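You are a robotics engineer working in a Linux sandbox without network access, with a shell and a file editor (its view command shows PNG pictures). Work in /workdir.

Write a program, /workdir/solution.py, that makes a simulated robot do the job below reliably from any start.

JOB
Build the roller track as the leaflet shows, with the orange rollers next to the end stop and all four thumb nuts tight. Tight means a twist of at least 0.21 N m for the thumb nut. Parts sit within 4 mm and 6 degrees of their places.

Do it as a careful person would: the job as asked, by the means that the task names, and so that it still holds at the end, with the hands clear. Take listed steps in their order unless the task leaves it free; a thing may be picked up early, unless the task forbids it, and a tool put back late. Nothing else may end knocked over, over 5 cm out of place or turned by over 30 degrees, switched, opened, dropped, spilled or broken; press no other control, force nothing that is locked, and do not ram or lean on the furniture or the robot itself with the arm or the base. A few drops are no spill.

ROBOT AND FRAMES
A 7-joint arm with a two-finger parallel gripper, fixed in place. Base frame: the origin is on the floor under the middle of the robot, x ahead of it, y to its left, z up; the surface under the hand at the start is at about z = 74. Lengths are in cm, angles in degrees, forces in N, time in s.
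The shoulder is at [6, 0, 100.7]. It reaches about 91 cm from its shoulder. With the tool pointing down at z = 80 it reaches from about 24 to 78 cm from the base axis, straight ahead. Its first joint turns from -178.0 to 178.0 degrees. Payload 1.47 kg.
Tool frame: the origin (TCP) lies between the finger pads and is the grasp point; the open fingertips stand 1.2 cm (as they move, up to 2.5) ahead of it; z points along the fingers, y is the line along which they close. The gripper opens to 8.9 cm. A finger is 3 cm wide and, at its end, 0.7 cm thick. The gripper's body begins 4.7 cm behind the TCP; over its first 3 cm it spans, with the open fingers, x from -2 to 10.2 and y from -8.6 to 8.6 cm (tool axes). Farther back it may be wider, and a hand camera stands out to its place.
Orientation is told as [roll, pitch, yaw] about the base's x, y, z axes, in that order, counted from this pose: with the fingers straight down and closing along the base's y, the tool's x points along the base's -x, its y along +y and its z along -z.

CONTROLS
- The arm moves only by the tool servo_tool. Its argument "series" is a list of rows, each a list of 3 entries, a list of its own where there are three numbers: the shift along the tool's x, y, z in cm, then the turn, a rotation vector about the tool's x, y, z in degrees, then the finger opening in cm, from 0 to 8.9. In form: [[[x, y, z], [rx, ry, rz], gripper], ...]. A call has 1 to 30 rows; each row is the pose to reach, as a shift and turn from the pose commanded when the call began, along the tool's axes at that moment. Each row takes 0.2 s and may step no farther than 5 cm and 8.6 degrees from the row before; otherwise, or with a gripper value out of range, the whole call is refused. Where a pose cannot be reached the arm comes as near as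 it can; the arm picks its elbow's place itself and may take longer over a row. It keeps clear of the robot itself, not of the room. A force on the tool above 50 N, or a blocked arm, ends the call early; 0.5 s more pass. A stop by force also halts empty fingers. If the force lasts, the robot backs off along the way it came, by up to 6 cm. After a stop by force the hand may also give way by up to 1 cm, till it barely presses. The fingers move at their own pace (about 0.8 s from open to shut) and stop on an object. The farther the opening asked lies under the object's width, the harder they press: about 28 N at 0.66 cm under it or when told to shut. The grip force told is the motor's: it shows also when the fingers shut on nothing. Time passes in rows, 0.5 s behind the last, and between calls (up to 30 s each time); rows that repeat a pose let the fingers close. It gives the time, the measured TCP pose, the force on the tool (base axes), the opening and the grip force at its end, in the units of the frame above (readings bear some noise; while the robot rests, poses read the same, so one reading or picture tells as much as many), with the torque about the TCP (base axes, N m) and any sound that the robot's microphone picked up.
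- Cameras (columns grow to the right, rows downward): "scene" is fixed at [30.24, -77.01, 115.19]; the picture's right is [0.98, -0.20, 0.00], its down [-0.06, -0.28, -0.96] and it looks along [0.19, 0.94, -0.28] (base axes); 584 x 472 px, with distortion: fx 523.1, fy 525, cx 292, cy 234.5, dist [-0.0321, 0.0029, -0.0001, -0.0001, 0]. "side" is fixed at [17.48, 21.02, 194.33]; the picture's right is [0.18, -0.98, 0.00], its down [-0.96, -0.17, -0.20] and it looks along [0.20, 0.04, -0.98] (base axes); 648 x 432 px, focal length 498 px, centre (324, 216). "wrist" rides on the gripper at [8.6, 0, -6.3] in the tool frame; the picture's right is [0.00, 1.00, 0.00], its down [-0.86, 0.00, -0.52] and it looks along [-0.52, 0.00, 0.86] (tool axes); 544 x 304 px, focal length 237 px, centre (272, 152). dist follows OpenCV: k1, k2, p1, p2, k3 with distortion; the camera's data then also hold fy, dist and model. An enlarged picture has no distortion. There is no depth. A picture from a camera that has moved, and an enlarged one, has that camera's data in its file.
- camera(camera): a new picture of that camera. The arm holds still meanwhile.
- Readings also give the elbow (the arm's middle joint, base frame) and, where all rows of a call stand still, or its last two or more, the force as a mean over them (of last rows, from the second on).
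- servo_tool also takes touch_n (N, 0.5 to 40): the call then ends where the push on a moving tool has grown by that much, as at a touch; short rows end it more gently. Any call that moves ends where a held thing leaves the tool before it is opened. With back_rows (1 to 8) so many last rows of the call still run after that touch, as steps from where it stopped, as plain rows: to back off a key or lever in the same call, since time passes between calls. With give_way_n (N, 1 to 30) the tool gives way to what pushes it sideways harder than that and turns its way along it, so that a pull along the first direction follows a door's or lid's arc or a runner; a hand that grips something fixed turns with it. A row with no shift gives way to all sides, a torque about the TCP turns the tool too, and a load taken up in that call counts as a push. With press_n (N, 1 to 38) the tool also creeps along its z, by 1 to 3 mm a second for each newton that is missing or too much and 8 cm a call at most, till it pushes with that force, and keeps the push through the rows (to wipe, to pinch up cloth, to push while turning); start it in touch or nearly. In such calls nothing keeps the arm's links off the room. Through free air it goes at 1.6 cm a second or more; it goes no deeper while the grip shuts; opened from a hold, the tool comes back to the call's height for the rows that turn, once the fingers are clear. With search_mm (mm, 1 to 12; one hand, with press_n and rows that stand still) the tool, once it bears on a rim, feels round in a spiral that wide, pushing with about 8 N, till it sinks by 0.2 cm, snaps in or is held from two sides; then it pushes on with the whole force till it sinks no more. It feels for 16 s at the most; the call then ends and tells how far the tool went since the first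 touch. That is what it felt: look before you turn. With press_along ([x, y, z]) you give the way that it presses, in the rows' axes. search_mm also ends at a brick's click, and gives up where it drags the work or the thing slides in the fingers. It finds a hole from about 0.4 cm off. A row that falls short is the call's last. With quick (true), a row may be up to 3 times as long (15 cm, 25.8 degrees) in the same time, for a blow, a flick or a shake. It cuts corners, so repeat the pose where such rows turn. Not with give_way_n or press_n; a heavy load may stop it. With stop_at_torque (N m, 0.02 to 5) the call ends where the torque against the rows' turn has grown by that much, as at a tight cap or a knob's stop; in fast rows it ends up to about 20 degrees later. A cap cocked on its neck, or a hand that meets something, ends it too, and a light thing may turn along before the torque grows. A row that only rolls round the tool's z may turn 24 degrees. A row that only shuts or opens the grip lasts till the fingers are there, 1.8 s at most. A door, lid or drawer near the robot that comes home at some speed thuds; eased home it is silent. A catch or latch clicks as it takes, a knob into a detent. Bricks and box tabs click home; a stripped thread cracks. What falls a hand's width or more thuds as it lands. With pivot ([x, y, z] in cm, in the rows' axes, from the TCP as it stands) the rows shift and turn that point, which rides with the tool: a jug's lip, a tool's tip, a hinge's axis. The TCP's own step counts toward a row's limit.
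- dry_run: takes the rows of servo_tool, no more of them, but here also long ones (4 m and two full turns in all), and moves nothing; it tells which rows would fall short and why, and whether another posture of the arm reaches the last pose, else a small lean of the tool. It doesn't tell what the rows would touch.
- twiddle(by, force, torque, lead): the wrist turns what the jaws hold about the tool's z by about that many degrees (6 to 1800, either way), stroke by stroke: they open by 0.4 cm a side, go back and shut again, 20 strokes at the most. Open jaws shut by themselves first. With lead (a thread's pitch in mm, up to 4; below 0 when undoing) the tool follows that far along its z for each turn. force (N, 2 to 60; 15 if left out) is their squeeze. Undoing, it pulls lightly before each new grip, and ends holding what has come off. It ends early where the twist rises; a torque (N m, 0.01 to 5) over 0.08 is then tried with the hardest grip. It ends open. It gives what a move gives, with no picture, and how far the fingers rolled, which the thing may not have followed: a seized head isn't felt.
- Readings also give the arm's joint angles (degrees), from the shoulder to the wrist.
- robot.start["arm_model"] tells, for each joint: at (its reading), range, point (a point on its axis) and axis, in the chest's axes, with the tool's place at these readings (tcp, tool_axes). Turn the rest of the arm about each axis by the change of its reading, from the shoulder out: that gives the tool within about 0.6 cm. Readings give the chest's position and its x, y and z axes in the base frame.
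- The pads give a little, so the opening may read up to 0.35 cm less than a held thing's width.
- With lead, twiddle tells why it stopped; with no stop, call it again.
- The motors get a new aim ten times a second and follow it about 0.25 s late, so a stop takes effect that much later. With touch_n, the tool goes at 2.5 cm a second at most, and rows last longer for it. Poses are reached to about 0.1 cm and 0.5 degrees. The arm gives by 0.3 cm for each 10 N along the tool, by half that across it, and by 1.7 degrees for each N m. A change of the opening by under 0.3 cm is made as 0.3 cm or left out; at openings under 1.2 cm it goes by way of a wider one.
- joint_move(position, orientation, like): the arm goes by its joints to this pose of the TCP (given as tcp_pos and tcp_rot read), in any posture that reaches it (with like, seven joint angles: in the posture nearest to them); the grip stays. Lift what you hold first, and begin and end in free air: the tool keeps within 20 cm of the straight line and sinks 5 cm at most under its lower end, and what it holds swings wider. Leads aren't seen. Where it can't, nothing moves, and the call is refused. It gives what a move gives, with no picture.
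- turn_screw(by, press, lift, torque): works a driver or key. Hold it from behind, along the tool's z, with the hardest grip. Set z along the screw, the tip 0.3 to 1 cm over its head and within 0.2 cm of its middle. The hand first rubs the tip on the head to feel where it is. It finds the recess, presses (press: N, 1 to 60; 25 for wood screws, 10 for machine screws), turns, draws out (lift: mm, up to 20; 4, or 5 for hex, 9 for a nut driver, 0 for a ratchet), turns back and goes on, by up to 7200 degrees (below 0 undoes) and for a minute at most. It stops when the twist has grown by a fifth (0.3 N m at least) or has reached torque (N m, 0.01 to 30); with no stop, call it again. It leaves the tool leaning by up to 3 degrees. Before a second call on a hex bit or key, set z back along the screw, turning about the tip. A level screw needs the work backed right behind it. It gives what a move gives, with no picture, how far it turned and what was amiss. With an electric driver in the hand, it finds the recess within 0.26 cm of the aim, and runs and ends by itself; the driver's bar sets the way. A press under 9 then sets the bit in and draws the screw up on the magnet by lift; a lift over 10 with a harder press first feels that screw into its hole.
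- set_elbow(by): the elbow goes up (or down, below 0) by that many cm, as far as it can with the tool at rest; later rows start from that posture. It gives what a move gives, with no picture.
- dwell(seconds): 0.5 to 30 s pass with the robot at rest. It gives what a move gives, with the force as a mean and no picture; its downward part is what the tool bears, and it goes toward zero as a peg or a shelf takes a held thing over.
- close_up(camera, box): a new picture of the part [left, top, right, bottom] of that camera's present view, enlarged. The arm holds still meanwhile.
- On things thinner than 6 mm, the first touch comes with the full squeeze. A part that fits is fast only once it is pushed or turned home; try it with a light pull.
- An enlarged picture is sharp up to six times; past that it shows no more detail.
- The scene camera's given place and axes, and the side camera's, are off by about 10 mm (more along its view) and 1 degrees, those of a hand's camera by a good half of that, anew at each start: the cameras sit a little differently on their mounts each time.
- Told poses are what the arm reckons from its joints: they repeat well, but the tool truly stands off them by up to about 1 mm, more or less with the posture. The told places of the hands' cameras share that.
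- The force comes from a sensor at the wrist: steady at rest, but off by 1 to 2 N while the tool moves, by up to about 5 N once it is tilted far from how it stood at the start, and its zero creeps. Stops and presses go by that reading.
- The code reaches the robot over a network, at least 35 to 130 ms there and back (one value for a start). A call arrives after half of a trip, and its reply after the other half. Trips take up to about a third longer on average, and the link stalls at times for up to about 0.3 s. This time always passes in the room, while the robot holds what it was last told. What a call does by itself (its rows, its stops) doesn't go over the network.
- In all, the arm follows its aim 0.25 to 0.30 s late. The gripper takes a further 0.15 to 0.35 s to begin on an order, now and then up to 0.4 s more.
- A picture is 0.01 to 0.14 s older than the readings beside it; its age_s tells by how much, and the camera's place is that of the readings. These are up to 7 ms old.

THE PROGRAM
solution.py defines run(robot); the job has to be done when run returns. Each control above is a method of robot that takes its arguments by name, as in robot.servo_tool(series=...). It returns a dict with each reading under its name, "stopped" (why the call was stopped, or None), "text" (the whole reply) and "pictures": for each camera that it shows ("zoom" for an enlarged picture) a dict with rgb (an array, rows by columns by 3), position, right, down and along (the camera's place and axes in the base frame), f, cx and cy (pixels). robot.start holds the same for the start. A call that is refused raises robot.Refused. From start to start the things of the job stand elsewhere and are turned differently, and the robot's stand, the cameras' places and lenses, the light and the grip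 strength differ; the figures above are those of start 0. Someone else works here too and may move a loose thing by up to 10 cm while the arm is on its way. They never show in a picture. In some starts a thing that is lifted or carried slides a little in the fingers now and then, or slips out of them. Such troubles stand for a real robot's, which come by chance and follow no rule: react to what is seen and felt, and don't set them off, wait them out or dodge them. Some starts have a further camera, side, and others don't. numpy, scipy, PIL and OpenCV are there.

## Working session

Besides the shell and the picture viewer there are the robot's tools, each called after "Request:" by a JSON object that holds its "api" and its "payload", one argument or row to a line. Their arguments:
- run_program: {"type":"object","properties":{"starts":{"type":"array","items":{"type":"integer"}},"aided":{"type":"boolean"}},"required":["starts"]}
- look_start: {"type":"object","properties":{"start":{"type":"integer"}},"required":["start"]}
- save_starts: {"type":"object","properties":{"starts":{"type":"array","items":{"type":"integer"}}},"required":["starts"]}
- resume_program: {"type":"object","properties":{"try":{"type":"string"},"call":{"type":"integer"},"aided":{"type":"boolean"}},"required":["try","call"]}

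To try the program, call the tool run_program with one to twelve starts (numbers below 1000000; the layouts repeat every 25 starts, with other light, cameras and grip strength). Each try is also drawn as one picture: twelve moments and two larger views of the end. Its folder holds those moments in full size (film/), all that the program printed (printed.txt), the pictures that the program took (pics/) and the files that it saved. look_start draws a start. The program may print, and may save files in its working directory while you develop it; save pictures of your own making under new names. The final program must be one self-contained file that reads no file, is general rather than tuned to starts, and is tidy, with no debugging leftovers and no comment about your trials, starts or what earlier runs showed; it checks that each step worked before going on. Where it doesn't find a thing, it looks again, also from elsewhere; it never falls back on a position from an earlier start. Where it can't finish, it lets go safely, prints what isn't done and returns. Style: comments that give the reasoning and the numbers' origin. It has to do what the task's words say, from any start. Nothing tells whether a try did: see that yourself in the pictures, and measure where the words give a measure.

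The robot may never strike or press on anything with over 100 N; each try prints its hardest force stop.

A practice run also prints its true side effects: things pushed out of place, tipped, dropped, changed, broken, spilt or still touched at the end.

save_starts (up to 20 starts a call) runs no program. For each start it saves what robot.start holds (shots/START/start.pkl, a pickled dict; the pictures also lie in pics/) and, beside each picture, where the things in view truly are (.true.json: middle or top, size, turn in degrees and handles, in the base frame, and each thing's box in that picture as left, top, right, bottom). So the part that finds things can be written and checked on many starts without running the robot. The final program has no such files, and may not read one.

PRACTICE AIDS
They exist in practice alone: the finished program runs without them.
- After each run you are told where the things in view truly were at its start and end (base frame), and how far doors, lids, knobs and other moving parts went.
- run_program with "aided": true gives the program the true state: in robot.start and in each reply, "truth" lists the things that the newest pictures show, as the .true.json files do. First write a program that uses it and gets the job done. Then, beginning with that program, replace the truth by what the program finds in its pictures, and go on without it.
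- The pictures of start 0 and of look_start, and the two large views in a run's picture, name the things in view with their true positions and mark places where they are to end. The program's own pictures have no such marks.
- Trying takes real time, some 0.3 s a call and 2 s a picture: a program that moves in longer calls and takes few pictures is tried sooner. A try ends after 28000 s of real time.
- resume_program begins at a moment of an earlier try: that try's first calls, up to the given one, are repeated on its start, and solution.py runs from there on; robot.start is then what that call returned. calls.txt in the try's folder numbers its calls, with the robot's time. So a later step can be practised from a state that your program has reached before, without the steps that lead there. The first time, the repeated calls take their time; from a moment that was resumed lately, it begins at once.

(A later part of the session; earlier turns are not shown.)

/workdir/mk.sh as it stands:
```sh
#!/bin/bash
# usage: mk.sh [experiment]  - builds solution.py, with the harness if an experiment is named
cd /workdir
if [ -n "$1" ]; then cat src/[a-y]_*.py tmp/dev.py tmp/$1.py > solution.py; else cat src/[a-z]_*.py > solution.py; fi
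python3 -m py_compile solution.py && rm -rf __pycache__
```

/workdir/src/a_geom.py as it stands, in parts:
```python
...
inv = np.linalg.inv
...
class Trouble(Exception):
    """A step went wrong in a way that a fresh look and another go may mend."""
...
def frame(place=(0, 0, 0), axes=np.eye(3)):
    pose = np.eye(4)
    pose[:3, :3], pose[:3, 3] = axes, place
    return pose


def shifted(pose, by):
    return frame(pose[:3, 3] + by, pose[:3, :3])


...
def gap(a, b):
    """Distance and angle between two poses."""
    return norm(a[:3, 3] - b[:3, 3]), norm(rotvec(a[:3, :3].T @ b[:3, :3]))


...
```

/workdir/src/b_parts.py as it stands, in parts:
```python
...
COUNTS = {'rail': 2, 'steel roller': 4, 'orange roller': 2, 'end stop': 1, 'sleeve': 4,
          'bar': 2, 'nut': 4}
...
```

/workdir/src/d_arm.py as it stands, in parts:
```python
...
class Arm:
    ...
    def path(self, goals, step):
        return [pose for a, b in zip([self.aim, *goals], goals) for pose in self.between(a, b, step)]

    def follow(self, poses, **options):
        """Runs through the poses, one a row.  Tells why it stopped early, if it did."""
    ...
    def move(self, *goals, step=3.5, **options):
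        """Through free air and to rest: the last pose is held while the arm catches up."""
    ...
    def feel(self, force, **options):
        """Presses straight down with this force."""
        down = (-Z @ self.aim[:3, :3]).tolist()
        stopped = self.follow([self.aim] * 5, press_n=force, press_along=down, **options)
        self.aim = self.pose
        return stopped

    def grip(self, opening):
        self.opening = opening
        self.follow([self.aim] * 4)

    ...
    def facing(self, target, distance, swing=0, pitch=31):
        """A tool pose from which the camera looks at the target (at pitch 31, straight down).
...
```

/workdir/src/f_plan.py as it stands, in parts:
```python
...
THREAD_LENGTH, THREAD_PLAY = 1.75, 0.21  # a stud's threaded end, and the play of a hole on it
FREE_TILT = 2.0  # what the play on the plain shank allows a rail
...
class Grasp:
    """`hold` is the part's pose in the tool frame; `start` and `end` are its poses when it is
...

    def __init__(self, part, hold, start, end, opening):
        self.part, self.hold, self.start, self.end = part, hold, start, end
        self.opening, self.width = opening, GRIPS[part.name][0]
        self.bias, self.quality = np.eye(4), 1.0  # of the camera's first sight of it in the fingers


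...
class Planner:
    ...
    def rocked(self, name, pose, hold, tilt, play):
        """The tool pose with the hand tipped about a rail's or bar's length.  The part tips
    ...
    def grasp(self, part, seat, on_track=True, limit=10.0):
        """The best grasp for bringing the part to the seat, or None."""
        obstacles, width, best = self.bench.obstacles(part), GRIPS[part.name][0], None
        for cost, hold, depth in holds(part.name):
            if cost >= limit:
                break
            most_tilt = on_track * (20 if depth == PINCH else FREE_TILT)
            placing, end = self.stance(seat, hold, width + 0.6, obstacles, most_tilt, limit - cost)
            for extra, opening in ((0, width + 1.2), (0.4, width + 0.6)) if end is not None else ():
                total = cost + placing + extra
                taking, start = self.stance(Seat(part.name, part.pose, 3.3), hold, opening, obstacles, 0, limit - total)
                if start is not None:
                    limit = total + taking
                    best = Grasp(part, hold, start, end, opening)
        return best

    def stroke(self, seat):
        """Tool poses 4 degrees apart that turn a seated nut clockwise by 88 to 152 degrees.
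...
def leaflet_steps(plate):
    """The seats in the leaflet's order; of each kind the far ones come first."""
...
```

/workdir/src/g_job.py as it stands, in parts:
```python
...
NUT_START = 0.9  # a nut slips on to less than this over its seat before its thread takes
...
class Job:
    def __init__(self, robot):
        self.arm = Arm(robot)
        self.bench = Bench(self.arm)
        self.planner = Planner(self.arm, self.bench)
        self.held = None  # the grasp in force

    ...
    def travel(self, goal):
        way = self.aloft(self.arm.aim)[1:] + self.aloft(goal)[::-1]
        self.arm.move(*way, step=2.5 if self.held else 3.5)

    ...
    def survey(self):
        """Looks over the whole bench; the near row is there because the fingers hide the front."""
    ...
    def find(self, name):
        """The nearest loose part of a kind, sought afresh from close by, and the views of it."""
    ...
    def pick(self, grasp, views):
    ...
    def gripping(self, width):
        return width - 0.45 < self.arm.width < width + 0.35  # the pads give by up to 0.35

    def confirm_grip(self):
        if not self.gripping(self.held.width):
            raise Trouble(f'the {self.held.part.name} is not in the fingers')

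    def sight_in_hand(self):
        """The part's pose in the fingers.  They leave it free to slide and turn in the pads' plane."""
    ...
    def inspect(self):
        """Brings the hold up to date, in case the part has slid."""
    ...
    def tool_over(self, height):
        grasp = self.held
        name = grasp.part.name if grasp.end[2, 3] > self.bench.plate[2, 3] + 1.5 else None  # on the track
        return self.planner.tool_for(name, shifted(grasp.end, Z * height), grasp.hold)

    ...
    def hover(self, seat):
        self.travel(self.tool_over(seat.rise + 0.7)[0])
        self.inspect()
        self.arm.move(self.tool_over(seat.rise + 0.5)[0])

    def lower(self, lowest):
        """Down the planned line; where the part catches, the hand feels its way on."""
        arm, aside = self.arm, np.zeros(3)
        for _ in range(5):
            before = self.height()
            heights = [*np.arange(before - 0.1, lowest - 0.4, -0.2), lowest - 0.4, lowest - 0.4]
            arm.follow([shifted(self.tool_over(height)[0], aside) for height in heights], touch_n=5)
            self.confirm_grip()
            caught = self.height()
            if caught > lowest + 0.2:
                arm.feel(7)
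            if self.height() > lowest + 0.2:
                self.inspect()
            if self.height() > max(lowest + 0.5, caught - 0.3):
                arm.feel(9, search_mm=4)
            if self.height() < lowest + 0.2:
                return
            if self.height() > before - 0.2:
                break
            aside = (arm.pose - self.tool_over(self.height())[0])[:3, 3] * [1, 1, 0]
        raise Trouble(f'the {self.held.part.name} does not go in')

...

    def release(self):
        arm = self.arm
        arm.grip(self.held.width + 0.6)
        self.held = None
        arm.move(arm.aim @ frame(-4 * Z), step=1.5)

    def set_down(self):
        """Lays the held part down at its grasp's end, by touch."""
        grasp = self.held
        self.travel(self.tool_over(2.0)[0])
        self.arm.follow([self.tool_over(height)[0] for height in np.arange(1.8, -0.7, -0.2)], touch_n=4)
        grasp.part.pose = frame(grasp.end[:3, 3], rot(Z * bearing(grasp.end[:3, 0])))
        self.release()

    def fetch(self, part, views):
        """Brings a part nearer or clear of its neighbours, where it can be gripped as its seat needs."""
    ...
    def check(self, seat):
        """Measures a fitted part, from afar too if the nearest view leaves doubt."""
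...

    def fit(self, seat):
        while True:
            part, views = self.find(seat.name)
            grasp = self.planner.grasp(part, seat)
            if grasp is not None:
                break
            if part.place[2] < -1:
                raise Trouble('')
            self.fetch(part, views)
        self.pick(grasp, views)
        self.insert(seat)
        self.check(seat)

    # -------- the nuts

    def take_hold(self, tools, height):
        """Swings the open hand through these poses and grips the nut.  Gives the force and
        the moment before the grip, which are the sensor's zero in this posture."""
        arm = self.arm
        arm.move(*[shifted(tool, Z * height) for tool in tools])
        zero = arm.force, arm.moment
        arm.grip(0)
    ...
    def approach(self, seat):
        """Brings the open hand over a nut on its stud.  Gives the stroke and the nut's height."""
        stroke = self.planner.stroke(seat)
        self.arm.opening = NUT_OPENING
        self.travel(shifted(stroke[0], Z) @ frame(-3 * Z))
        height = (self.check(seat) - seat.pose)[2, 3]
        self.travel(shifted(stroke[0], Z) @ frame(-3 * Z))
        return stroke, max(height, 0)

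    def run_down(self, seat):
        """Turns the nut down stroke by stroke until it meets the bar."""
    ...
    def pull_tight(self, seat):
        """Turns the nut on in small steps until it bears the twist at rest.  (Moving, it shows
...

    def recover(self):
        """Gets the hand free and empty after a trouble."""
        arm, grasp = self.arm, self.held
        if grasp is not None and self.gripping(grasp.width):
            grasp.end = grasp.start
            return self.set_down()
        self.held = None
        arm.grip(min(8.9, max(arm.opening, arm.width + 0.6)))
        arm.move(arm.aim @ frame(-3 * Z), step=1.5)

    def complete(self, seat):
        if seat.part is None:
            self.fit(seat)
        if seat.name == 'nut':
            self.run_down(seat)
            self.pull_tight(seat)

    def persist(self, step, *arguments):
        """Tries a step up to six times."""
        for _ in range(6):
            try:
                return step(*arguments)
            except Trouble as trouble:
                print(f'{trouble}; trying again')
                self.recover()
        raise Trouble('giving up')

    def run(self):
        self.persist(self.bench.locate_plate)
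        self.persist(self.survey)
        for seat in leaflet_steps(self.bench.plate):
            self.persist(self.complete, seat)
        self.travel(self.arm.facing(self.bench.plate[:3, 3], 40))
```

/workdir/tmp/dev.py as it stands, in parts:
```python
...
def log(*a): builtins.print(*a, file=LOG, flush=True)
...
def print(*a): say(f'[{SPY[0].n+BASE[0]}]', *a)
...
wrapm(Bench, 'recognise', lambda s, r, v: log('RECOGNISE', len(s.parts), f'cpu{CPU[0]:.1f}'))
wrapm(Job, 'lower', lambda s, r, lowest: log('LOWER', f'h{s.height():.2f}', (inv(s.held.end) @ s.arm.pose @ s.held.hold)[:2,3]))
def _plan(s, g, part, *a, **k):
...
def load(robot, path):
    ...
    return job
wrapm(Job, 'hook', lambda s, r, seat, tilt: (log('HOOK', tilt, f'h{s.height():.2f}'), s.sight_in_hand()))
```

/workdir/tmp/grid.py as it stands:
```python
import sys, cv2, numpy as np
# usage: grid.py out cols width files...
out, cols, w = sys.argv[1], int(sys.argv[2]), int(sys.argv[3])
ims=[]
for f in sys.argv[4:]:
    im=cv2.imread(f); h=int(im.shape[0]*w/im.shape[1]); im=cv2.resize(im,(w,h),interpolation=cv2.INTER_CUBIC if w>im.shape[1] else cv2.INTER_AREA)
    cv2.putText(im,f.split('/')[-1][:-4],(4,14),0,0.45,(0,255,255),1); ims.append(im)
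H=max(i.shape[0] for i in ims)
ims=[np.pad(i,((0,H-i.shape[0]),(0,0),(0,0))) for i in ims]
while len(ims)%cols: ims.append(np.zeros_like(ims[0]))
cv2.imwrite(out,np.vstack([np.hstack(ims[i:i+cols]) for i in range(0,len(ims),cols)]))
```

Request:
{"api": "resume_program", "payload": {
  "try": "runs/021_start3",
  "call": 58,
  "aided": true
}}

```text
start 3: the program crashed; ended at 278 s after 93 calls; force stops 0; side effects: track guide0 is still touched; picture: runs/027_start3/film.png
truly, at the start (base frame, cm): slotted side rail middle [71.2, 29.6, 75.8], turned -1.0 degrees; guide bar middle [64.0, 40.4, 74.8], turned 0.0 degrees; slotted side rail middle [75.9, 34.7, 75.8], turned -179.0 degrees; guide bar middle [68.5, 51.9, 74.8], turned 28.0 degrees; steel roller middle [56.9, -33.2, 76.2], turned 0.0 degrees; steel roller middle [67.6, -31.7, 76.2], turned 0.0 degrees; steel roller middle [73.0, -31.0, 76.2], turned 0.0 degrees; steel roller middle [83.7, -29.5, 76.2], turned 0.0 degrees; brake roller middle [62.3, -32.4, 76.2], turned 0.0 degrees; brake roller middle [78.4, -30.2, 76.2], turned 0.0 degrees; spacer sleeve middle [48.1, -3.0, 75.5], turned -176.0 degrees; spacer sleeve middle [61.7, -15.6, 75.5], turned 156.0 degrees; spacer sleeve middle [59.9, 23.7, 75.5], turned 38.0 degrees; spacer sleeve middle [68.4, -14.5, 75.5], turned -103.0 degrees; end stop middle [55.3, -11.1, 77.1], turned 11.0 degrees; thumb nut middle [51.8, 23.1, 74.8], turned 15.0 degrees
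truly, at the end (base frame, cm): slotted side rail middle [81.9, 5.9, 76.6], turned 90.0 degrees; guide bar middle [81.9, 5.8, 83.9], turned 90.0 degrees; slotted side rail middle [75.9, 34.7, 75.8], turned -179.0 degrees; guide bar middle [68.5, 51.9, 74.8], turned 28.0 degrees; steel roller middle [56.9, -33.2, 76.2], turned 0.0 degrees; steel roller middle [67.6, -31.7, 76.2], turned 0.0 degrees; steel roller middle [73.0, -31.0, 76.2], turned 0.0 degrees; steel roller middle [83.7, -29.5, 76.2], turned 0.0 degrees; brake roller middle [62.3, -32.4, 76.2], turned 0.0 degrees; brake roller middle [78.4, -30.2, 76.2], turned 0.0 degrees; spacer sleeve middle [81.9, 20.9, 79.9], turned -98.0 degrees; spacer sleeve middle [81.8, -9.1, 79.9], turned 141.0 degrees; spacer sleeve middle [59.9, 23.7, 75.5], turned 38.0 degrees; spacer sleeve middle [68.4, -14.5, 75.5], turned -103.0 degrees; end stop middle [55.3, -11.1, 77.1], turned 11.0 degrees; thumb nut middle [51.8, 23.1, 74.8], turned 15.0 degrees
Traceback (most recent call last):
  File "solution.py", line 1446, in run
    for seat in job.seats[:1]+job.seats[9:11]+job.seats[13:14]: job.complete(seat)
                                                                ~~~~~~~~~~~~^^^^^^
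  File "solution.py", line 1387, in g
    r = f(self, *a, **k)
  File "solution.py", line 1327, in complete
    self.fit(seat)
    ~~~~~~~~^^^^^^
  File "solution.py", line 1250, in fit
    self.insert(seat)
    ~~~~~~~~~~~^^^^^^
  File "solution.py", line 1200, in insert
    self.lower(NUT_START * (seat.name == 'nut'))
    ~~~~~~~~~~^^^^^^^^^^^^^^^^^^^^^^^^^^^^^^^^^^
  File "solution.py", line 1387, in g
    r = f(self, *a, **k)
  File "solution.py", line 1181, in lower
    raise Trouble(f'the {self.held.part.name} does not go in')
<run_path>.Trouble: the bar does not go in
```

```bash
cd /workdir && cat > tmp/p.sh <<'E'
#!/bin/bash
# p.sh pattern [n] [width] : print the newest run's log from the pattern on
f=$(ls -d /workdir/runs/*${S:+_start$S} | tail -1)/log.txt
awk -v p="$1" '$0~p{f=1} f' $f | head -${2:-60} | sed -e "s/ J\[[^]]*\]//; s/'press_along': \[[^]]*\]//; s/stopped in row \([0-9]*\): the force on the tool changed by as much as was asked/TOUCH\1/" | cut -c1-${3:-230}
E
tmp/p.sh '#73' 22; echo; tmp/p.sh '==== bar' 70
```

```text
  #73 t100 servo 4  p[-0.01  7.34 15.49] F[0.0, 0.2, -2.3] M[-0.02, -0.01, 0.0] w2.01 g28.1 
  #74 t103 servo 11 {'touch_n': 5} p[-0.02  7.56 14.  ] F[0.1, -0.3, -1.0] M[-0.02, 0.04, -0.01] w2.01 g27.3 TOUCH11
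LOWER h8.88 [0.03 0.25]
  #75 t107 servo 16  p[-0.01  6.97 13.96] F[-3.6, -0.1, 1.1] M[0.02, 0.56, 0.02] w2.08 g27.5 
  #76 t111 servo 16  p[ 0.02  8.05 14.06] F[-0.2, 0.0, -2.2] M[0.0, -0.04, 0.0] w2.08 g27.9 
HOOK 12.25 h8.91
INSPECT rail [ 0.01 -0.05 -0.08] [-1.63 -0.33  0.24] q0.92 TRUE[ 0.06 -0.16 -0.12] yaw90.0 tilt2
  #78 t117 servo 30 {'touch_n': 5} p[-0.03  8.    8.09] F[0.5, 0.3, -2.7] M[-0.05, -0.02, 0.05] w2.08 g27.4 
  #79 t122 servo 19 {'touch_n': 5} p[0.02 8.01 5.26] F[-0.1, -0.2, -0.5] M[-0.02, -0.01, 0.01] w2.08 g27.8 TOUCH18
LOWER h0.11 [-0.03  0.04]
  #80 t124 servo 4  p[0.02 8.01 5.27] F[-0.2, 0.1, -0.8] M[-0.01, -0.06, -0.01] w2.64 g0.0 
  #81 t125 servo 6  p[-0.01  7.09  9.13] F[0.2, 0.1, -0.7] M[-0.03, 0.0, -0.01] w2.64 g0.0 
MEASURE rail fitted [ 0.02  0.03 -0.04] [0.   0.   0.01] q0.99 TRUE[ 0.13 -0.14 -0.02] yaw90.0 tilt0
==== sleeve [-15.    8.5   5.1]
STATE 82
  #83 t132 servo 26  p[  9.01 -26.69  14.35] F[0.2, -0.1, -0.7] M[0.01, -0.02, 0.01] w3.25 g0.0 
RECOGNISE 19 cpu0.5
PLAN sleeve at [  9.05 -25.38   0.7 ] p20 tip[0.53 0.   0.05] r0/0 sw-56/-1 o3.2 cpu0.1
  #88 t137 servo 19  p[  7.6  -26.27   6.9 ] F[0.3, 0.1, -0.9] M[-0.05, 0.01, -0.02] w3.25 g0.1 
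MEASURE sleeve loose [0.04 0.02 0.  ] [0. 0. 0.] q0.99 TRUE[ 0.01 -0.06 -0.02] yaw-176.0 tilt0
  #90 t138 servo 4  p[  7.7  -26.06   6.39] F[-0.3, 0.2, -0.5] M[-0.05, -0.07, 0.01] w3.25 g0.1 
  #91 t142 servo 12 {'touch_n': 5} p[  8.77 -25.51   3.08] F[0.0, 0.0, -1.0] M[-0.05, -0.02, -0.01] w3.25 g0.1 

==== bar [0.  8.5 7.4]
STATE 124
  #125 t213 servo 26  p[-32.11 -13.05  25.25] F[-0.3, 0.6, -0.6] M[-0.05, -0.07, -0.04] w3.35 g0.1 
RECOGNISE 19 cpu1.6
PLAN bar at [-34.4   -9.52   0.  ] p-0 tip[ 0.   0.  -0.1] r0/0 sw-35/85 o3.4000000000000004 cpu3.7
  #130 t223 servo 20  p[-34.35  -9.63   6.36] F[-0.2, 0.1, -0.5] M[-0.03, -0.02, 0.0] w3.35 g0.0 
MEASURE bar loose [-0.02  0.05  0.  ] [0.   0.   0.03] q1.00 TRUE[ 0.08 -0.12 -0.02] yaw0.0 tilt0
  #132 t225 servo 4  p[-34.4   -9.49   5.87] F[0.0, 0.3, -0.4] M[-0.05, 0.01, 0.0] w3.35 g0.0 
  #133 t228 servo 12 {'touch_n': 5} p[-34.37  -9.51   2.37] F[0.1, 0.3, -0.1] M[-0.06, 0.01, 0.0] w3.35 g0.0 
  #134 t230 servo 4  p[-34.37  -9.5    2.37] F[-0.6, -0.3, 2.1] M[-0.04, -0.07, 0.08] w2.2 g28.1 
INSPECT bar [-0.    0.03 -0.05] [-0.01 -0.04  0.27] q1.00 TRUE[ 0.06 -0.14 -0.02] yaw0.0 tilt0
  #136 t236 servo 30  p[-0.01  7.64 13.81] F[-0.3, 0.0, -1.6] M[0.0, -0.05, 0.0] w2.2 g28.1 
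  #137 t237 servo 1  p[-0.01  7.63 13.81] F[-0.4, 0.0, -1.7] M[0.0, -0.08, 0.0] w2.2 g27.5 
INSPECT bar [ 0.   -0.    0.04] [ 0.    0.11 -0.04] q0.93 TRUE[ 0.08 -0.04 -0.01] yaw90.0 tilt13
  #139 t239 servo 4  p[-0.04  7.71 13.6 ] F[-0.3, 0.2, -1.5] M[-0.03, -0.06, 0.0] w2.2 g27.9 
  #140 t242 servo 11 {'touch_n': 5} p[ 0.01  7.89 12.05] F[0.5, 0.6, -0.2] M[-0.09, -0.03, -0.01] w2.2 g27.6 TOUCH11
LOWER h2.31 [-0.01  0.09]
  #141 t245 servo 16  p[ 0.01  7.35 11.96] F[-3.3, -1.5, 0.8] M[0.02, 0.41, 0.04] w2.29 g27.8 
  #142 t249 servo 16  p[ 0.    8.   12.02] F[-0.3, 0.1, -1.5] M[-0.06, -0.07, -0.01] w2.29 g27.4 
HOOK 12.5 h2.28
INSPECT bar [-0.    0.05  0.18] [-0.05 -0.36 -0.01] q0.66 TRUE[ 0.07 -0.06  0.01] yaw90.0 tilt6
  #144 t252 servo 15 {'touch_n': 5} p[ 0.02  8.02 11.32] F[-1.0, 0.0, 0.0] M[-0.03, -0.06, 0.0] w2.29 g27.7 TOUCH7
  #145 t253 servo 5 {'press_n': 7} p[ 0.02  8.02 11.32] F[-4.1, -0.1, 6.6] M[-0.06, 0.05, 0.01] w2.29 g28.0 
INSPECT bar [-0.28  0.1   0.26] [ 2.89 -0.38  0.03] q0.82 TRUE[ 0.06 -0.06  0.01] yaw90.0 tilt6
  #147 t270 servo 5 {'press_n': 9, 'search_mm': 4} p[ 0.24  7.86 11.29] F[6.4, 7.4, 3.6] M[-0.05, 0.09, -0.73] w2.29 g28.1 the tool went since the first touch: [-0.16, -0.22, -0.04]
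  #148 t272 servo 13 {'touch_n': 5} p[ 0.24  7.82 11.26] F[2.6, 0.4, -0.2] M[-0.1, 0.18, -0.13] w2.33 g27.9 TOUCH4
  #149 t273 servo 5 {'press_n': 7} p[ 0.24  7.82 11.25] F[-1.3, 0.0, 6.5] M[-0.13, 0.28, -0.14] w2.33 g28.3 
INSPECT bar [0.   0.07 0.18] [ 2.04 -0.16 -0.43] q0.76 TRUE[ 0.2   0.16 -0.09] yaw90.0 tilt8
  #151 t278 servo 5 {'press_n': 9, 'search_mm': 4} p[ 0.21  7.81 11.24] F[3.2, 0.3, 0.4] M[-0.09, 0.23, 0.01] w2.29 g27.8 the tool went since the first touch: [-0.02, 0.0, 0.0]|stopped in row 5: it sank and bears again, or is held
```

```bash
cd /workdir/runs/027_start3 && ls ov_01[34]* film; python3 ../../tmp/grid.py /workdir/tmp/g.png 2 800 ov_0138_hand.jpg ov_0143_hand.jpg ov_0146_hand.jpg ov_0150_hand.jpg
```

```text
ov_0131_hover.jpg
ov_0135_hand.jpg
ov_0138_hand.jpg
ov_0143_hand.jpg
ov_0146_hand.jpg

film:
00_70s.png
01_84s.png
02_97s.png
03_103s.png
04_117s.png
05_137s.png
06_165s.png
07_184s.png
08_207s.png
09_223s.png
10_249s.png
11_278s.png
```

View /workdir/tmp/g.png

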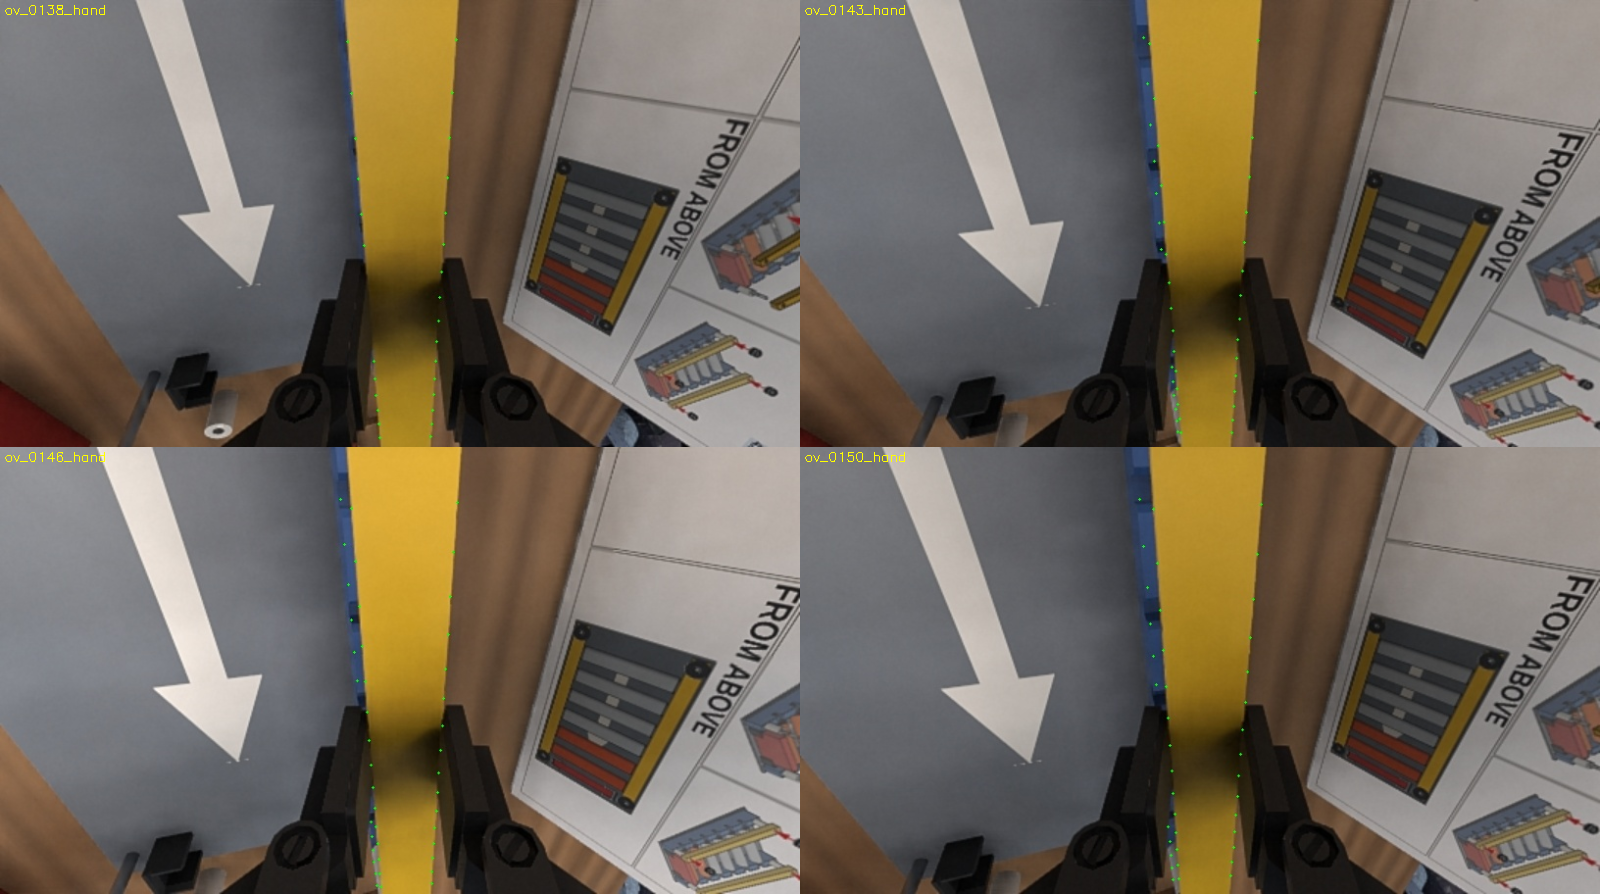

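```bash
cd /workdir && python3 - <<'E'
s=open('src/g_job.py').read()
a=s.index('    def lower(self, lowest):'); b=s.index("    def release(self):")
s=s[:a]+'''    def descend(self, lowest, aside=0.0):
        """Down the planned line, until the part touches something."""
        heights = [*np.arange(self.height() - 0.1, lowest, -0.2), lowest, lowest]
        self.arm.follow([shifted(self.tool_over(height)[0], aside) for height in heights], touch_n=5)
        self.confirm_grip()

    def lower(self, seat, lowest):
        """Down to a height over the seat; where the part catches, the hand feels its way on."""
        arm, aside = self.arm, np.zeros(3)
        for _ in range(5):
            before = self.height()
            self.descend(lowest - 0.4, aside)
            caught = self.height()
            if caught > lowest + 0.2:
                arm.feel(7)
            if self.height() > max(lowest + 0.2, seat.rise - 0.3):  # it has not even entered
                self.inspect()
            if self.height() > max(lowest + 0.5, caught - 0.3):
                arm.feel(9, search_mm=4)
            if self.height() < lowest + 0.2:
                return
            if self.height() > before - 0.2:
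                break
            aside = (arm.pose - self.tool_over(self.height())[0])[:3, 3] * [1, 1, 0]
        raise Trouble(f'the {seat.name} does not go in')

    def hook(self, seat, tilt):
        """A tipped part goes onto the studs' threads until it wedges.  Tipping the hand further
        rocks it upright between the fingertips, and friction keeps it so as the hand comes back."""
        grasp, hold, shank = self.held, self.held.hold, seat.rise - THREAD_LENGTH
        self.lower(seat, seat.rise - min(THREAD_PLAY / np.radians(tilt), THREAD_LENGTH) + 0.1)
        for _ in range(3):
            pose = shifted(grasp.end, Z * self.height())
            engaged = min(seat.rise - self.height(), 2 * grasp.part.shape.half[2])
            further = tilt + np.degrees(THREAD_PLAY / engaged) + 1.5  # 1.5 of it springs back
            for way in ((further, THREAD_PLAY), (tilt, 0)):
                tool = self.planner.rocked(seat.name, pose, hold, *way)
                self.arm.follow(self.arm.path([tool], 0.4) + [tool] * 2)
            grasp.hold = inv(tool) @ pose
            self.descend(shank - 1.0)
            if self.height() < shank - 0.6:
                break

    def insert(self, seat):
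        self.hover(seat)
        tilt = self.tool_over(seat.rise - 1)[1]
        if tilt > FREE_TILT + 1:
            self.hook(seat, tilt)
        self.lower(seat, NUT_START * (seat.name == 'nut'))
        part, height = self.held.part, self.height()
        self.release()
        part.pose, part.fitted, seat.part = shifted(seat.pose, Z * height * (seat.name == 'nut')), True, part

'''+s[b:]

a=s.index('    def fit(self, seat):'); b=s.index("    # -------- the nuts")
s=s[:a]+'''    def fit(self, seat):
        for _ in range(2):
            part, views = self.find(seat.name)
            grasp = self.planner.grasp(part, seat)
            if grasp is not None:
                self.pick(grasp, views)
                self.insert(seat)
                return self.check(seat)
            self.fetch(part, views)
        raise Trouble(f'the {seat.name} cannot be gripped as its place needs')

'''+s[b:]

a=s.index('    def recover(self):')
s=s[:a]+'''    def recover(self):
        """Gets the hand free and empty after a trouble, and finds what has gone missing."""
        arm, bench, grasp = self.arm, self.bench, self.held
        if grasp is not None and self.gripping(grasp.width):
            while -0.5 < self.height() < grasp.rise and gap(arm.pose @ grasp.hold, grasp.end)[0] < grasp.rise + 1:
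                before = self.height()
                arm.follow([self.tool_over(before + 0.3 * k)[0] for k in range(1, 9)], give_way_n=4)
                arm.aim = arm.pose
                if self.height() < before + 0.5:
                    raise Trouble(f'the {grasp.part.name} is stuck')
            grasp.end = grasp.start
            self.set_down()
        else:
            if grasp is not None:
                bench.parts.remove(grasp.part)
            self.held = None
            arm.grip(min(8.9, max(arm.opening, arm.width + 0.6)))
            arm.move(arm.aim @ frame(-3 * Z), step=1.5)
        if bench.plate is not None and len(bench.parts) < sum(COUNTS.values()):
            self.survey()

    def complete(self, seat):
        if seat.part is None:
            self.fit(seat)
        if seat.name == 'nut':
            self.run_down(seat)
            self.pull_tight(seat)

    def persist(self, step, *arguments):
        """Tries a step up to six times."""
        for attempt in range(6):
            try:
                if attempt:
                    self.recover()
                return step(*arguments)
            except (Trouble, self.arm.robot.Refused) as trouble:
                print(trouble)
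        raise Trouble('giving up')

    def run(self):
        self.persist(self.bench.locate_plate)
        self.persist(self.survey)
        for seat in leaflet_steps(self.bench.plate):
            self.persist(self.complete, seat)
        self.travel(self.arm.facing(self.bench.plate[:3, 3], 40))
'''
s=s.replace('''        self.travel(shifted(stroke[0], Z) @ frame(-3 * Z))
        height = (self.check(seat) - seat.pose)[2, 3]
        self.travel(shifted(stroke[0], Z) @ frame(-3 * Z))
''','''        over = shifted(stroke[0], Z) @ frame(-3 * Z)
        self.travel(over)
        height = (self.check(seat) - seat.pose)[2, 3]
        if gap(self.arm.aim, over)[0] > 1:  # the check went elsewhere for a second look
            self.travel(over)
''')
open('src/g_job.py','w').write(s)
s=open('src/f_plan.py').read()
s=s.replace('''    def __init__(self, part, hold, start, end, opening):
        self.part, self.hold, self.start, self.end = part, hold, start, end
''','''    def __init__(self, part, hold, start, end, rise, opening):
        self.part, self.hold, self.start, self.end, self.rise = part, hold, start, end, rise
''').replace("Grasp(part, hold, start, end, opening)","Grasp(part, hold, start, end, seat.rise, opening)")
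open('src/f_plan.py','w').write(s)
s=open('tmp/dev.py').read()
s=s.replace("lambda s, r, lowest: log('LOWER'","lambda s, r, seat, lowest: log('LOWER'").replace(", s.sight_in_hand()))",",))")
open('tmp/dev.py','w').write(s)
E
cat > tmp/x9.py <<'E'
def run(robot):
    job = load(robot, '/workdir/runs/012_start2/state_356.pkl')
    for seat in job.seats[15:]: job.persist(job.complete, seat)
E
./mk.sh x9
```

```text
(no output)
```

Request:
{"api": "resume_program", "payload": {
  "try": "runs/012_start2",
  "call": 356,
  "aided": true
}}

```text
start 2: the program crashed; ended at 1423 s after 303 calls; force stops 0; side effects: none; picture: runs/028_start2/film.png
truly, at the start (base frame, cm): slotted side rail middle [63.1, 14.5, 75.8], turned 179.0 degrees; guide bar middle [62.5, 25.2, 74.8], turned 0.0 degrees; slotted side rail middle [63.3, 19.2, 75.8], turned 0.0 degrees; guide bar middle [58.5, 38.4, 74.8], turned 146.0 degrees; steel roller middle [49.4, -44.7, 76.2], turned 0.0 degrees; steel roller middle [60.2, -45.5, 76.2], turned 0.0 degrees; steel roller middle [65.6, -45.8, 76.2], turned 0.0 degrees; steel roller middle [76.4, -46.5, 76.2], turned 0.0 degrees; brake roller middle [54.8, -45.1, 76.2], turned 0.0 degrees; brake roller middle [71.0, -46.2, 76.2], turned 0.0 degrees; spacer sleeve middle [50.9, 7.5, 75.5], turned -76.0 degrees; spacer sleeve middle [42.7, -10.1, 75.5], turned 160.0 degrees; spacer sleeve middle [51.3, -26.2, 75.5], turned 17.0 degrees; spacer sleeve middle [54.9, -8.9, 75.5], turned 0.0 degrees; end stop middle [50.0, -31.8, 77.1], turned -91.0 degrees; thumb nut middle [53.4, -1.2, 74.8], turned -147.0 degrees
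truly, at the end (base frame, cm): slotted side rail middle [77.0, -9.0, 76.6], turned 90.0 degrees; guide bar middle [77.0, -9.0, 82.2], turned -90.0 degrees; slotted side rail middle [60.0, -9.0, 76.6], turned -90.0 degrees; guide bar middle [60.0, -9.0, 82.2], turned 90.0 degrees; steel roller middle [68.5, 2.5, 77.5], turned -92.0 degrees; steel roller middle [68.6, -2.1, 77.5], turned -92.0 degrees; steel roller middle [68.5, -6.7, 77.5], turned -92.0 degrees; steel roller middle [68.5, -11.3, 77.5], turned -90.0 degrees; brake roller middle [68.5, -15.9, 77.5], turned -92.0 degrees; brake roller middle [68.4, -20.6, 77.5], turned -92.0 degrees; spacer sleeve middle [77.0, 6.0, 79.9], turned -125.0 degrees; spacer sleeve middle [60.0, -24.0, 79.9], turned 32.0 degrees; spacer sleeve middle [60.0, 6.0, 79.9], turned 16.0 degrees; end stop middle [68.5, -24.0, 77.9], turned -90.0 degrees; thumb nut middle [53.4, -1.2, 74.8], turned -147.0 degrees; thumb nut middle [77.0, 6.0, 83.8], turned -65.0 degrees
[614] the nut is no longer where it was
[623] the nut is no longer where it was
[632] the nut is no longer where it was
[641] the nut is no longer where it was
[650] the nut is no longer where it was
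[659] the nut is no longer where it was
Traceback (most recent call last):
  File "solution.py", line 1467, in run
    for seat in job.seats[15:]: job.persist(job.complete, seat)
                                ~~~~~~~~~~~^^^^^^^^^^^^^^^^^^^^
  File "solution.py", line 1361, in persist
    raise Trouble('giving up')
<run_path>.Trouble: giving up
```

```bash
cd /workdir && tmp/p.sh '====' 32; echo ...; grep -n -v '^  #' runs/028_start2/log.txt | cut -c1-200 | tail -60
```

```text
==== nut [-15.    8.5   9. ]
STATE 356
  #357 t676 servo 23  p[ -8.76 -24.03  13.92] F[0.2, -0.8, 0.8] M[0.08, 0.08, 0.06] w4.12 g0.0 
RECOGNISE 19 cpu0.4
PLAN nut at [ -8.77 -22.8    0.  ] p5 tip[ 0.1   0.   -0.39] r0/0 sw-60/-35 o4.1 cpu0.3
  #362 t682 servo 21  p[ -9.19 -23.04   6.05] F[-0.1, -0.3, 0.7] M[0.01, 0.01, 0.0] w4.12 g0.0 
MEASURE nut loose [0.   0.01 0.  ] [0. 0. 0.] q0.99 
  #364 t684 servo 4  p[ -9.1 -23.    5.6] F[-0.1, -0.3, 0.4] M[0.0, 0.01, 0.0] w4.12 g0.0 
  #365 t687 servo 12 {'touch_n': 5} p[ -8.93 -22.88   2.08] F[-0.1, -0.5, 0.6] M[0.04, 0.01, 0.0] w4.12 g0.1 
  #366 t689 servo 4  p[ -8.94 -22.88   2.09] F[-0.1, -0.5, 0.7] M[0.04, 0.01, 0.0] w3.0 g27.7 
INSPECT nut [-0.07 -0.02 -0.06] [0.21 0.07 0.  ] q0.88 
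  #368 t694 servo 25  p[-15.08   8.32  13.48] F[0.0, -0.6, 0.3] M[0.06, 0.03, 0.01] w3.0 g27.6 
INSPECT nut [-0.02  0.   -0.01] [-0.09  0.16 -0.  ] q0.91 
  #370 t696 servo 4  p[-15.07   8.44  13.25] F[0.4, -0.7, 0.5] M[0.06, 0.09, 0.01] w3.0 g27.8 
  #371 t698 servo 10 {'touch_n': 5} p[-15.09   8.37  11.83] F[0.8, -0.3, 0.7] M[0.03, 0.12, -0.01] w3.0 g27.8 TOUCH9
LOWER h0.73 [-0.04  0.01]
  #372 t700 servo 4  p[-15.01   8.45  11.85] F[0.1, -0.4, 0.5] M[0.02, 0.03, 0.0] w3.46 g0.1 
  #373 t702 servo 6  p[-15.2    8.13  15.79] F[0.5, -0.6, 0.5] M[0.06, 0.09, 0.01] w3.46 g0.0 
MEASURE nut fitted [-0.01 -0.04 -0.02] [ 0.  0. -0.] q0.98 
STROKE 152 p5 sw76 cpu0.1
  #375 t708 servo 25  p[-14.6    8.38  15.09] F[0.2, -0.5, 0.7] M[0.03, 0.06, 0.01] w3.8 g0.0 
MEASURE nut fitted [0.01 0.01 0.03] [ 0.  0. -0.] q0.97 
  #377 t710 servo 4  p[-14.92   8.5   11.88] F[0.2, -0.6, 0.9] M[0.04, 0.05, 0.0] w3.8 g0.0 
  #378 t711 servo 4  p[-14.94   8.46  11.88] F[-1.5, 0.0, 0.9] M[0.07, 0.1, 0.01] w2.77 g27.9 
  #379 t716 servo 19 {'stop_at_torque': 0.2} p[-15.1    8.44  11.83] F[-0.2, -0.3, 0.5] M[0.03, 0.06, 0.0] w2.77 g27.9 
  #380 t718 servo 4  p[-15.1    8.44  11.82] F[0.3, -0.4, 0.3] M[0.02, 0.07, -0.01] w3.8 g0.0 
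  #381 t724 servo 30  p[-14.95   8.48  11.72] F[0.6, -0.7, 0.4] M[0.06, 0.11, 0.01] w3.8 g0.0 
  #382 t727 servo 9  p[-14.86   8.5   11.82] F[0.2, -0.6, 0.5] M[0.04, 0.05, 0.01] w3.8 g0.1 
  #383 t728 servo 4  p[-14.87   8.46  11.83] F[-0.7, -0.3, 0.8] M[0.04, 0.09, -0.01] w2.97 g27.9 
  #384 t733 servo 19 {'stop_at_torque': 0.2} p[-15.16   8.44  11.79] F[-0.8, -0.3, 0.7] M[0.11, 0.05, -0.01] w2.97 g28.1 
  #385 t735 servo 4  p[-15.13   8.47  11.71] F[0.4, -0.7, 0.6] M[0.07, 0.08, -0.01] w3.76 g0.1 
  #386 t741 servo 30  p[-14.87   8.47  11.67] F[0.4, -1.0, 0.5] M[0.11, 0.09, 0.02] w3.76 g0.0 
...
4:RECOGNISE 19 cpu0.4
5:PLAN nut at [ -8.77 -22.8    0.  ] p5 tip[ 0.1   0.   -0.39] r0/0 sw-60/-35 o4.1 cpu0.3
7:MEASURE nut loose [0.   0.01 0.  ] [0. 0. 0.] q0.99 
11:INSPECT nut [-0.07 -0.02 -0.06] [0.21 0.07 0.  ] q0.88 
13:INSPECT nut [-0.02  0.   -0.01] [-0.09  0.16 -0.  ] q0.91 
16:LOWER h0.73 [-0.04  0.01]
19:MEASURE nut fitted [-0.01 -0.04 -0.02] [ 0.  0. -0.] q0.98 
20:STROKE 152 p5 sw76 cpu0.1
22:MEASURE nut fitted [0.01 0.01 0.03] [ 0.  0. -0.] q0.97 
98:STROKE 152 p5 sw76 cpu0.2
100:MEASURE nut fitted [ 0.05 -0.01 -0.06] [ 0.  0. -0.] q0.97 
114:==== nut [15.   8.5  9. ]
115:STATE 466
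117:RECOGNISE 19 cpu0.5
118:PLAN nut at [ -0.67 -19.32   0.  ] p10 tip[ 0.19  0.   -0.25] r0/0 sw56/19 o4.1 cpu0.3
120:MEASURE nut loose [-0.01 -0.03  0.  ] [0. 0. 0.] q0.98 
124:INSPECT nut [-0.05 -0.01 -0.04] [-0.11 -0.11 -0.  ] q0.99 
126:INSPECT nut [-0.01 -0.   -0.  ] [ 0.1  -0.09  0.  ] q0.94 
129:LOWER h0.75 [0.01 0.04]
132:MEASURE nut fitted [0.01 0.04 0.04] [ 0.  0. -0.] q0.99 
133:STROKE 88 p15 sw44 cpu0.4
135:MEASURE nut fitted [ 0.02  0.02 -0.05] [ 0.  0. -0.] q0.94 
237:STROKE 88 p15 sw44 cpu0.3
239:MEASURE nut fitted [ 0.02  0.02 -0.07] [ 0.  0. -0.] q0.90 
258:==== nut [-15.   -8.5   9. ]
259:STATE 607
261:RECOGNISE 19 cpu1.2
262:PLAN nut at [ -7.8  -15.13   0.  ] p-10 tip[-0.19  0.   -0.25] r0/0 sw1/24 o4.1 cpu0.9
264:MEASURE nut loose [0. 0. 0.] [0. 0. 0.] q0.00 TRUE[0.03 0.05 0.02] yaw-147.0 tilt0
265:SAY [614] the nut is no longer where it was
268:==== nut [-15.   -8.5   9. ]
269:STATE 616
271:RECOGNISE 19 cpu1.1
272:PLAN nut at [ -7.79 -15.14   0.  ] p-10 tip[-0.19  0.   -0.25] r0/0 sw1/24 o4.1 cpu1.0
274:MEASURE nut loose [0. 0. 0.] [0. 0. 0.] q0.00 TRUE[0.04 0.06 0.02] yaw-147.0 tilt0
275:SAY [623] the nut is no longer where it was
278:==== nut [-15.   -8.5   9. ]
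279:STATE 625
281:RECOGNISE 19 cpu1.1
282:PLAN nut at [ -7.8  -15.13   0.  ] p-10 tip[-0.19  0.   -0.25] r0/0 sw1/24 o4.1 cpu0.7
284:MEASURE nut loose [0. 0. 0.] [0. 0. 0.] q0.00 TRUE[0.02 0.04 0.02] yaw-147.0 tilt0
285:SAY [632] the nut is no longer where it was
288:==== nut [-15.   -8.5   9. ]
289:STATE 634
291:RECOGNISE 19 cpu1.0
292:PLAN nut at [ -7.79 -15.1    0.  ] p-5 tip[-0.1   0.   -0.39] r0/0 sw1/24 o4.1 cpu0.8
294:MEASURE nut loose [0. 0. 0.] [0. 0. 0.] q0.00 TRUE[0.   0.05 0.02] yaw-147.0 tilt0
295:SAY [641] the nut is no longer where it was
298:==== nut [-15.   -8.5   9. ]
299:STATE 643
301:RECOGNISE 19 cpu1.1
302:PLAN nut at [ -7.79 -15.13   0.  ] p-10 tip[-0.19  0.   -0.25] r0/0 sw1/24 o4.1 cpu0.9
304:MEASURE nut loose [0. 0. 0.] [0. 0. 0.] q0.00 TRUE[0.02 0.06 0.02] yaw-147.0 tilt0
305:SAY [650] the nut is no longer where it was
308:==== nut [-15.   -8.5   9. ]
309:STATE 652
311:RECOGNISE 19 cpu1.1
312:PLAN nut at [ -7.81 -15.13   0.  ] p-10 tip[-0.19  0.   -0.25] r0/0 sw1/24 o4.1 cpu1.1
314:MEASURE nut loose [0. 0. 0.] [0. 0. 0.] q0.00 TRUE[0.02 0.03 0.02] yaw-147.0 tilt0
315:SAY [659] the nut is no longer where it was
```

```bash
cd /workdir && sed -n '88,113p;228,257p' runs/028_start2/log.txt | sed -e "s/ J\[[^]]*\]//" | cut -c1-200; cd runs/028_start2; python3 ../../tmp/grid.py /workdir/tmp/g.png 2 600 ov_0614_hover.jpg ov_0363_hover.jpg
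```

```text
  #442 t933 servo 9  p[-14.89   8.49  11.21] F[0.4, -0.7, 0.7] M[0.05, 0.09, -0.02] w3.8 g0.0 
  #443 t935 servo 4  p[-14.88   8.49  11.21] F[0.4, -0.4, 0.8] M[0.01, 0.08, -0.02] w2.97 g27.9 
  #444 t940 servo 19 {'stop_at_torque': 0.2} p[-15.18   8.44  11.19] F[2.8, -0.5, 2.3] M[0.02, 0.15, -0.06] w2.97 g27.7 
  #445 t942 servo 4  p[-15.11   8.45  11.05] F[0.5, -0.5, 0.6] M[0.04, 0.09, -0.03] w3.76 g0.1 
  #446 t948 servo 30  p[-14.88   8.48  11.14] F[0.4, -0.5, 0.6] M[0.02, 0.08, -0.01] w3.76 g0.0 
  #447 t951 servo 9  p[-14.84   8.45  11.1 ] F[0.4, -0.4, 0.8] M[0.01, 0.08, -0.01] w3.76 g0.2 
  #448 t952 servo 4  p[-14.85   8.45  11.1 ] F[-0.1, -0.5, 0.9] M[0.02, 0.05, -0.01] w2.9 g27.7 
  #449 t955 servo 19 {'stop_at_torque': 0.2} p[-14.98   8.35  11.08] F[0.4, -0.4, 0.4] M[-0.04, 0.1, -0.08] w2.9 g27.8 stopped in row 9: the torque grew by the amount asked
  #450 t957 servo 4  p[-14.97   8.35  11.08] F[0.5, -0.4, 0.5] M[0.01, 0.1, -0.01] w3.8 g0.0 
  #451 t959 servo 6  p[-14.86   8.03  15.02] F[0.2, -0.4, 0.5] M[0.01, 0.05, -0.02] w3.8 g0.0 
STROKE 152 p5 sw76 cpu0.2
  #452 t964 servo 20  p[-14.67   8.39  15.12] F[0.5, -0.6, 0.5] M[0.03, 0.1, -0.01] w3.8 g0.1 
MEASURE nut fitted [ 0.05 -0.01 -0.06] [ 0.  0. -0.] q0.97 
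  #454 t966 servo 5  p[-14.84   8.53  11.12] F[0.3, -0.8, 0.6] M[0.06, 0.06, -0.01] w3.8 g0.0 
  #455 t968 servo 4  p[-14.84   8.46  11.14] F[-1.8, -0.6, 0.7] M[0.08, 0.0, -0.05] w2.9 g28.2 
  #456 t969 servo 4  p[-14.84   8.45  11.14] F[-3.1, -1.1, 1.4] M[0.02, 0.03, -0.03] w2.87 g27.7 
  #457 t970 servo 4  p[-14.87   8.44  11.14] F[1.8, -0.8, 0.5] M[0.02, 0.07, -0.08] w2.84 g27.9 
  #458 t972 servo 4  p[-14.88   8.44  11.14] F[1.6, -0.2, 0.7] M[0.02, 0.06, 0.17] w2.81 g28.1 
  #459 t973 servo 4  p[-14.89   8.43  11.14] F[-1.6, -0.2, 1.6] M[0.05, 0.12, 0.16] w2.77 g27.9 
  #460 t975 servo 4  p[-14.89   8.42  11.14] F[2.6, -0.4, 0.4] M[0.05, 0.22, 0.19] w2.77 g27.8 
  #461 t976 servo 4  p[-14.89   8.39  11.14] F[1.1, -0.7, 0.6] M[0.13, -0.03, 0.17] w2.77 g28.1 
  #462 t978 servo 4  p[-14.89   8.39  11.14] F[1.1, -0.6, 0.5] M[-0.09, 0.05, 0.27] w2.77 g27.7 
  #463 t979 servo 4  p[-14.91   8.39  11.14] F[0.2, -0.9, 0.5] M[0.18, -0.03, 0.32] w2.81 g27.6 
  #464 t980 servo 4  p[-14.91   8.38  11.13] F[1.7, -1.8, 0.4] M[0.33, 0.22, 0.38] w2.81 g28.1 
  #465 t982 servo 4  p[-14.92   8.38  11.14] F[0.5, -0.5, 0.0] M[0.03, 0.1, -0.01] w3.8 g0.0 
  #466 t984 servo 6  p[-14.64   8.17  15.1 ] F[0.2, -0.3, 0.4] M[-0.01, 0.05, -0.01] w3.8 g0.1 
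  #579 t1297 servo 24  p[15.21  8.09 11.26] F[0.6, -0.8, 0.0] M[0.08, 0.11, 0.03] w3.8 g0.0 
  #580 t1299 servo 4  p[15.16  8.09 11.26] F[-0.1, 0.8, 0.2] M[0.07, 0.1, 0.03] w2.81 g27.9 
  #581 t1302 servo 11 {'stop_at_torque': 0.2} p[14.56  8.32 11.24] F[-3.4, 1.5, 0.0] M[0.05, 0.12, -0.01] w2.77 g27.7 
  #582 t1304 servo 4  p[14.56  8.32 11.24] F[0.7, -0.9, -0.3] M[0.09, 0.12, -0.04] w3.8 g0.1 
  #583 t1309 servo 24  p[15.15  8.13 11.29] F[0.4, -1.0, -0.3] M[0.12, 0.07, 0.03] w3.8 g0.0 
  #584 t1311 servo 4  p[15.14  8.13 11.29] F[0.4, -0.6, -0.1] M[-0.01, 0.09, 0.06] w2.81 g27.9 
  #585 t1313 servo 11 {'stop_at_torque': 0.2} p[14.92  8.07 11.28] F[0.2, 0.2, 0.0] M[0.1, 0.06, -0.17] w2.81 g27.9 stopped in row 5: the torque grew by the amount asked
  #586 t1315 servo 4  p[14.93  8.07 11.28] F[0.3, -1.3, 0.1] M[0.15, 0.06, 0.03] w3.8 g0.0 
  #587 t1317 servo 6  p[14.83  7.06 15.15] F[0.3, -1.3, 0.0] M[0.15, 0.06, 0.03] w3.8 g0.0 
STROKE 88 p15 sw44 cpu0.3
  #588 t1321 servo 16  p[15.47  7.48 15.21] F[0.3, -1.0, 0.0] M[0.11, 0.06, 0.03] w3.8 g0.0 
MEASURE nut fitted [ 0.02  0.02 -0.07] [ 0.  0. -0.] q0.90 
  #590 t1323 servo 5  p[15.14  8.11 11.33] F[0.5, -1.3, -0.2] M[0.15, 0.09, 0.04] w3.8 g0.0 
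  #591 t1324 servo 4  p[15.15  8.12 11.34] F[-0.5, -0.7, 0.7] M[0.18, 0.13, 0.13] w2.97 g27.8 
  #592 t1326 servo 4  p[15.13  8.11 11.34] F[1.4, -1.5, 0.0] M[0.2, 0.16, 0.2] w2.97 g28.6 
  #593 t1327 servo 4  p[15.1   8.1  11.34] F[0.3, -0.7, 0.1] M[0.18, 0.11, 0.28] w2.97 g27.5 
  #594 t1329 servo 4  p[15.09  8.14 11.33] F[3.1, -2.1, 0.3] M[0.28, 0.08, 0.21] w2.97 g28.0 
  #595 t1330 servo 4  p[15.08  8.09 11.32] F[1.2, -1.5, 0.1] M[0.32, 0.14, 0.2] w3.0 g28.1 
  #596 t1332 servo 4  p[15.05  8.12 11.32] F[0.1, -0.1, 0.6] M[-0.01, 0.09, 0.2] w3.0 g27.9 
  #597 t1333 servo 4  p[14.99  8.09 11.3 ] F[1.9, -1.5, -0.1] M[0.32, 0.1, 0.09] w3.0 g27.7 
  #598 t1334 servo 4  p[14.96  8.11 11.3 ] F[0.8, -1.1, 0.0] M[0.29, 0.15, 0.1] w2.97 g27.9 
  #599 t1336 servo 4  p[14.94  8.11 11.3 ] F[-0.2, -0.5, 0.7] M[0.28, 0.18, 0.04] w2.9 g27.6 
  #600 t1337 servo 4  p[14.91  8.14 11.32] F[1.7, -2.1, -0.3] M[0.29, 0.04, -0.07] w2.84 g28.1 
  #601 t1339 servo 4  p[14.89  8.14 11.33] F[1.5, -1.8, -0.2] M[0.36, 0.12, 0.04] w2.81 g27.9 
  #602 t1340 servo 4  p[14.86  8.15 11.32] F[0.4, -1.6, 0.2] M[0.24, 0.2, 0.23] w2.77 g27.7 
  #603 t1342 servo 4  p[14.83  8.15 11.32] F[0.7, -1.6, -0.2] M[0.33, -0.06, 0.25] w2.81 g27.9 
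  #604 t1343 servo 4  p[14.81  8.16 11.32] F[-1.1, -0.6, 0.5] M[0.11, 0.08, 0.27] w2.81 g28.4 
  #605 t1344 servo 4  p[14.79  8.18 11.32] F[0.1, -1.2, 0.0] M[0.04, 0.28, 0.46] w2.81 g27.6 
  #606 t1346 servo 4  p[14.78  8.18 11.31] F[0.6, -1.1, -0.3] M[0.11, 0.09, 0.01] w3.8 g0.0 
  #607 t1348 servo 6  p[14.27  7.25 15.14] F[0.5, -1.1, -0.1] M[0.11, 0.09, 0.01] w3.8 g0.0 
```

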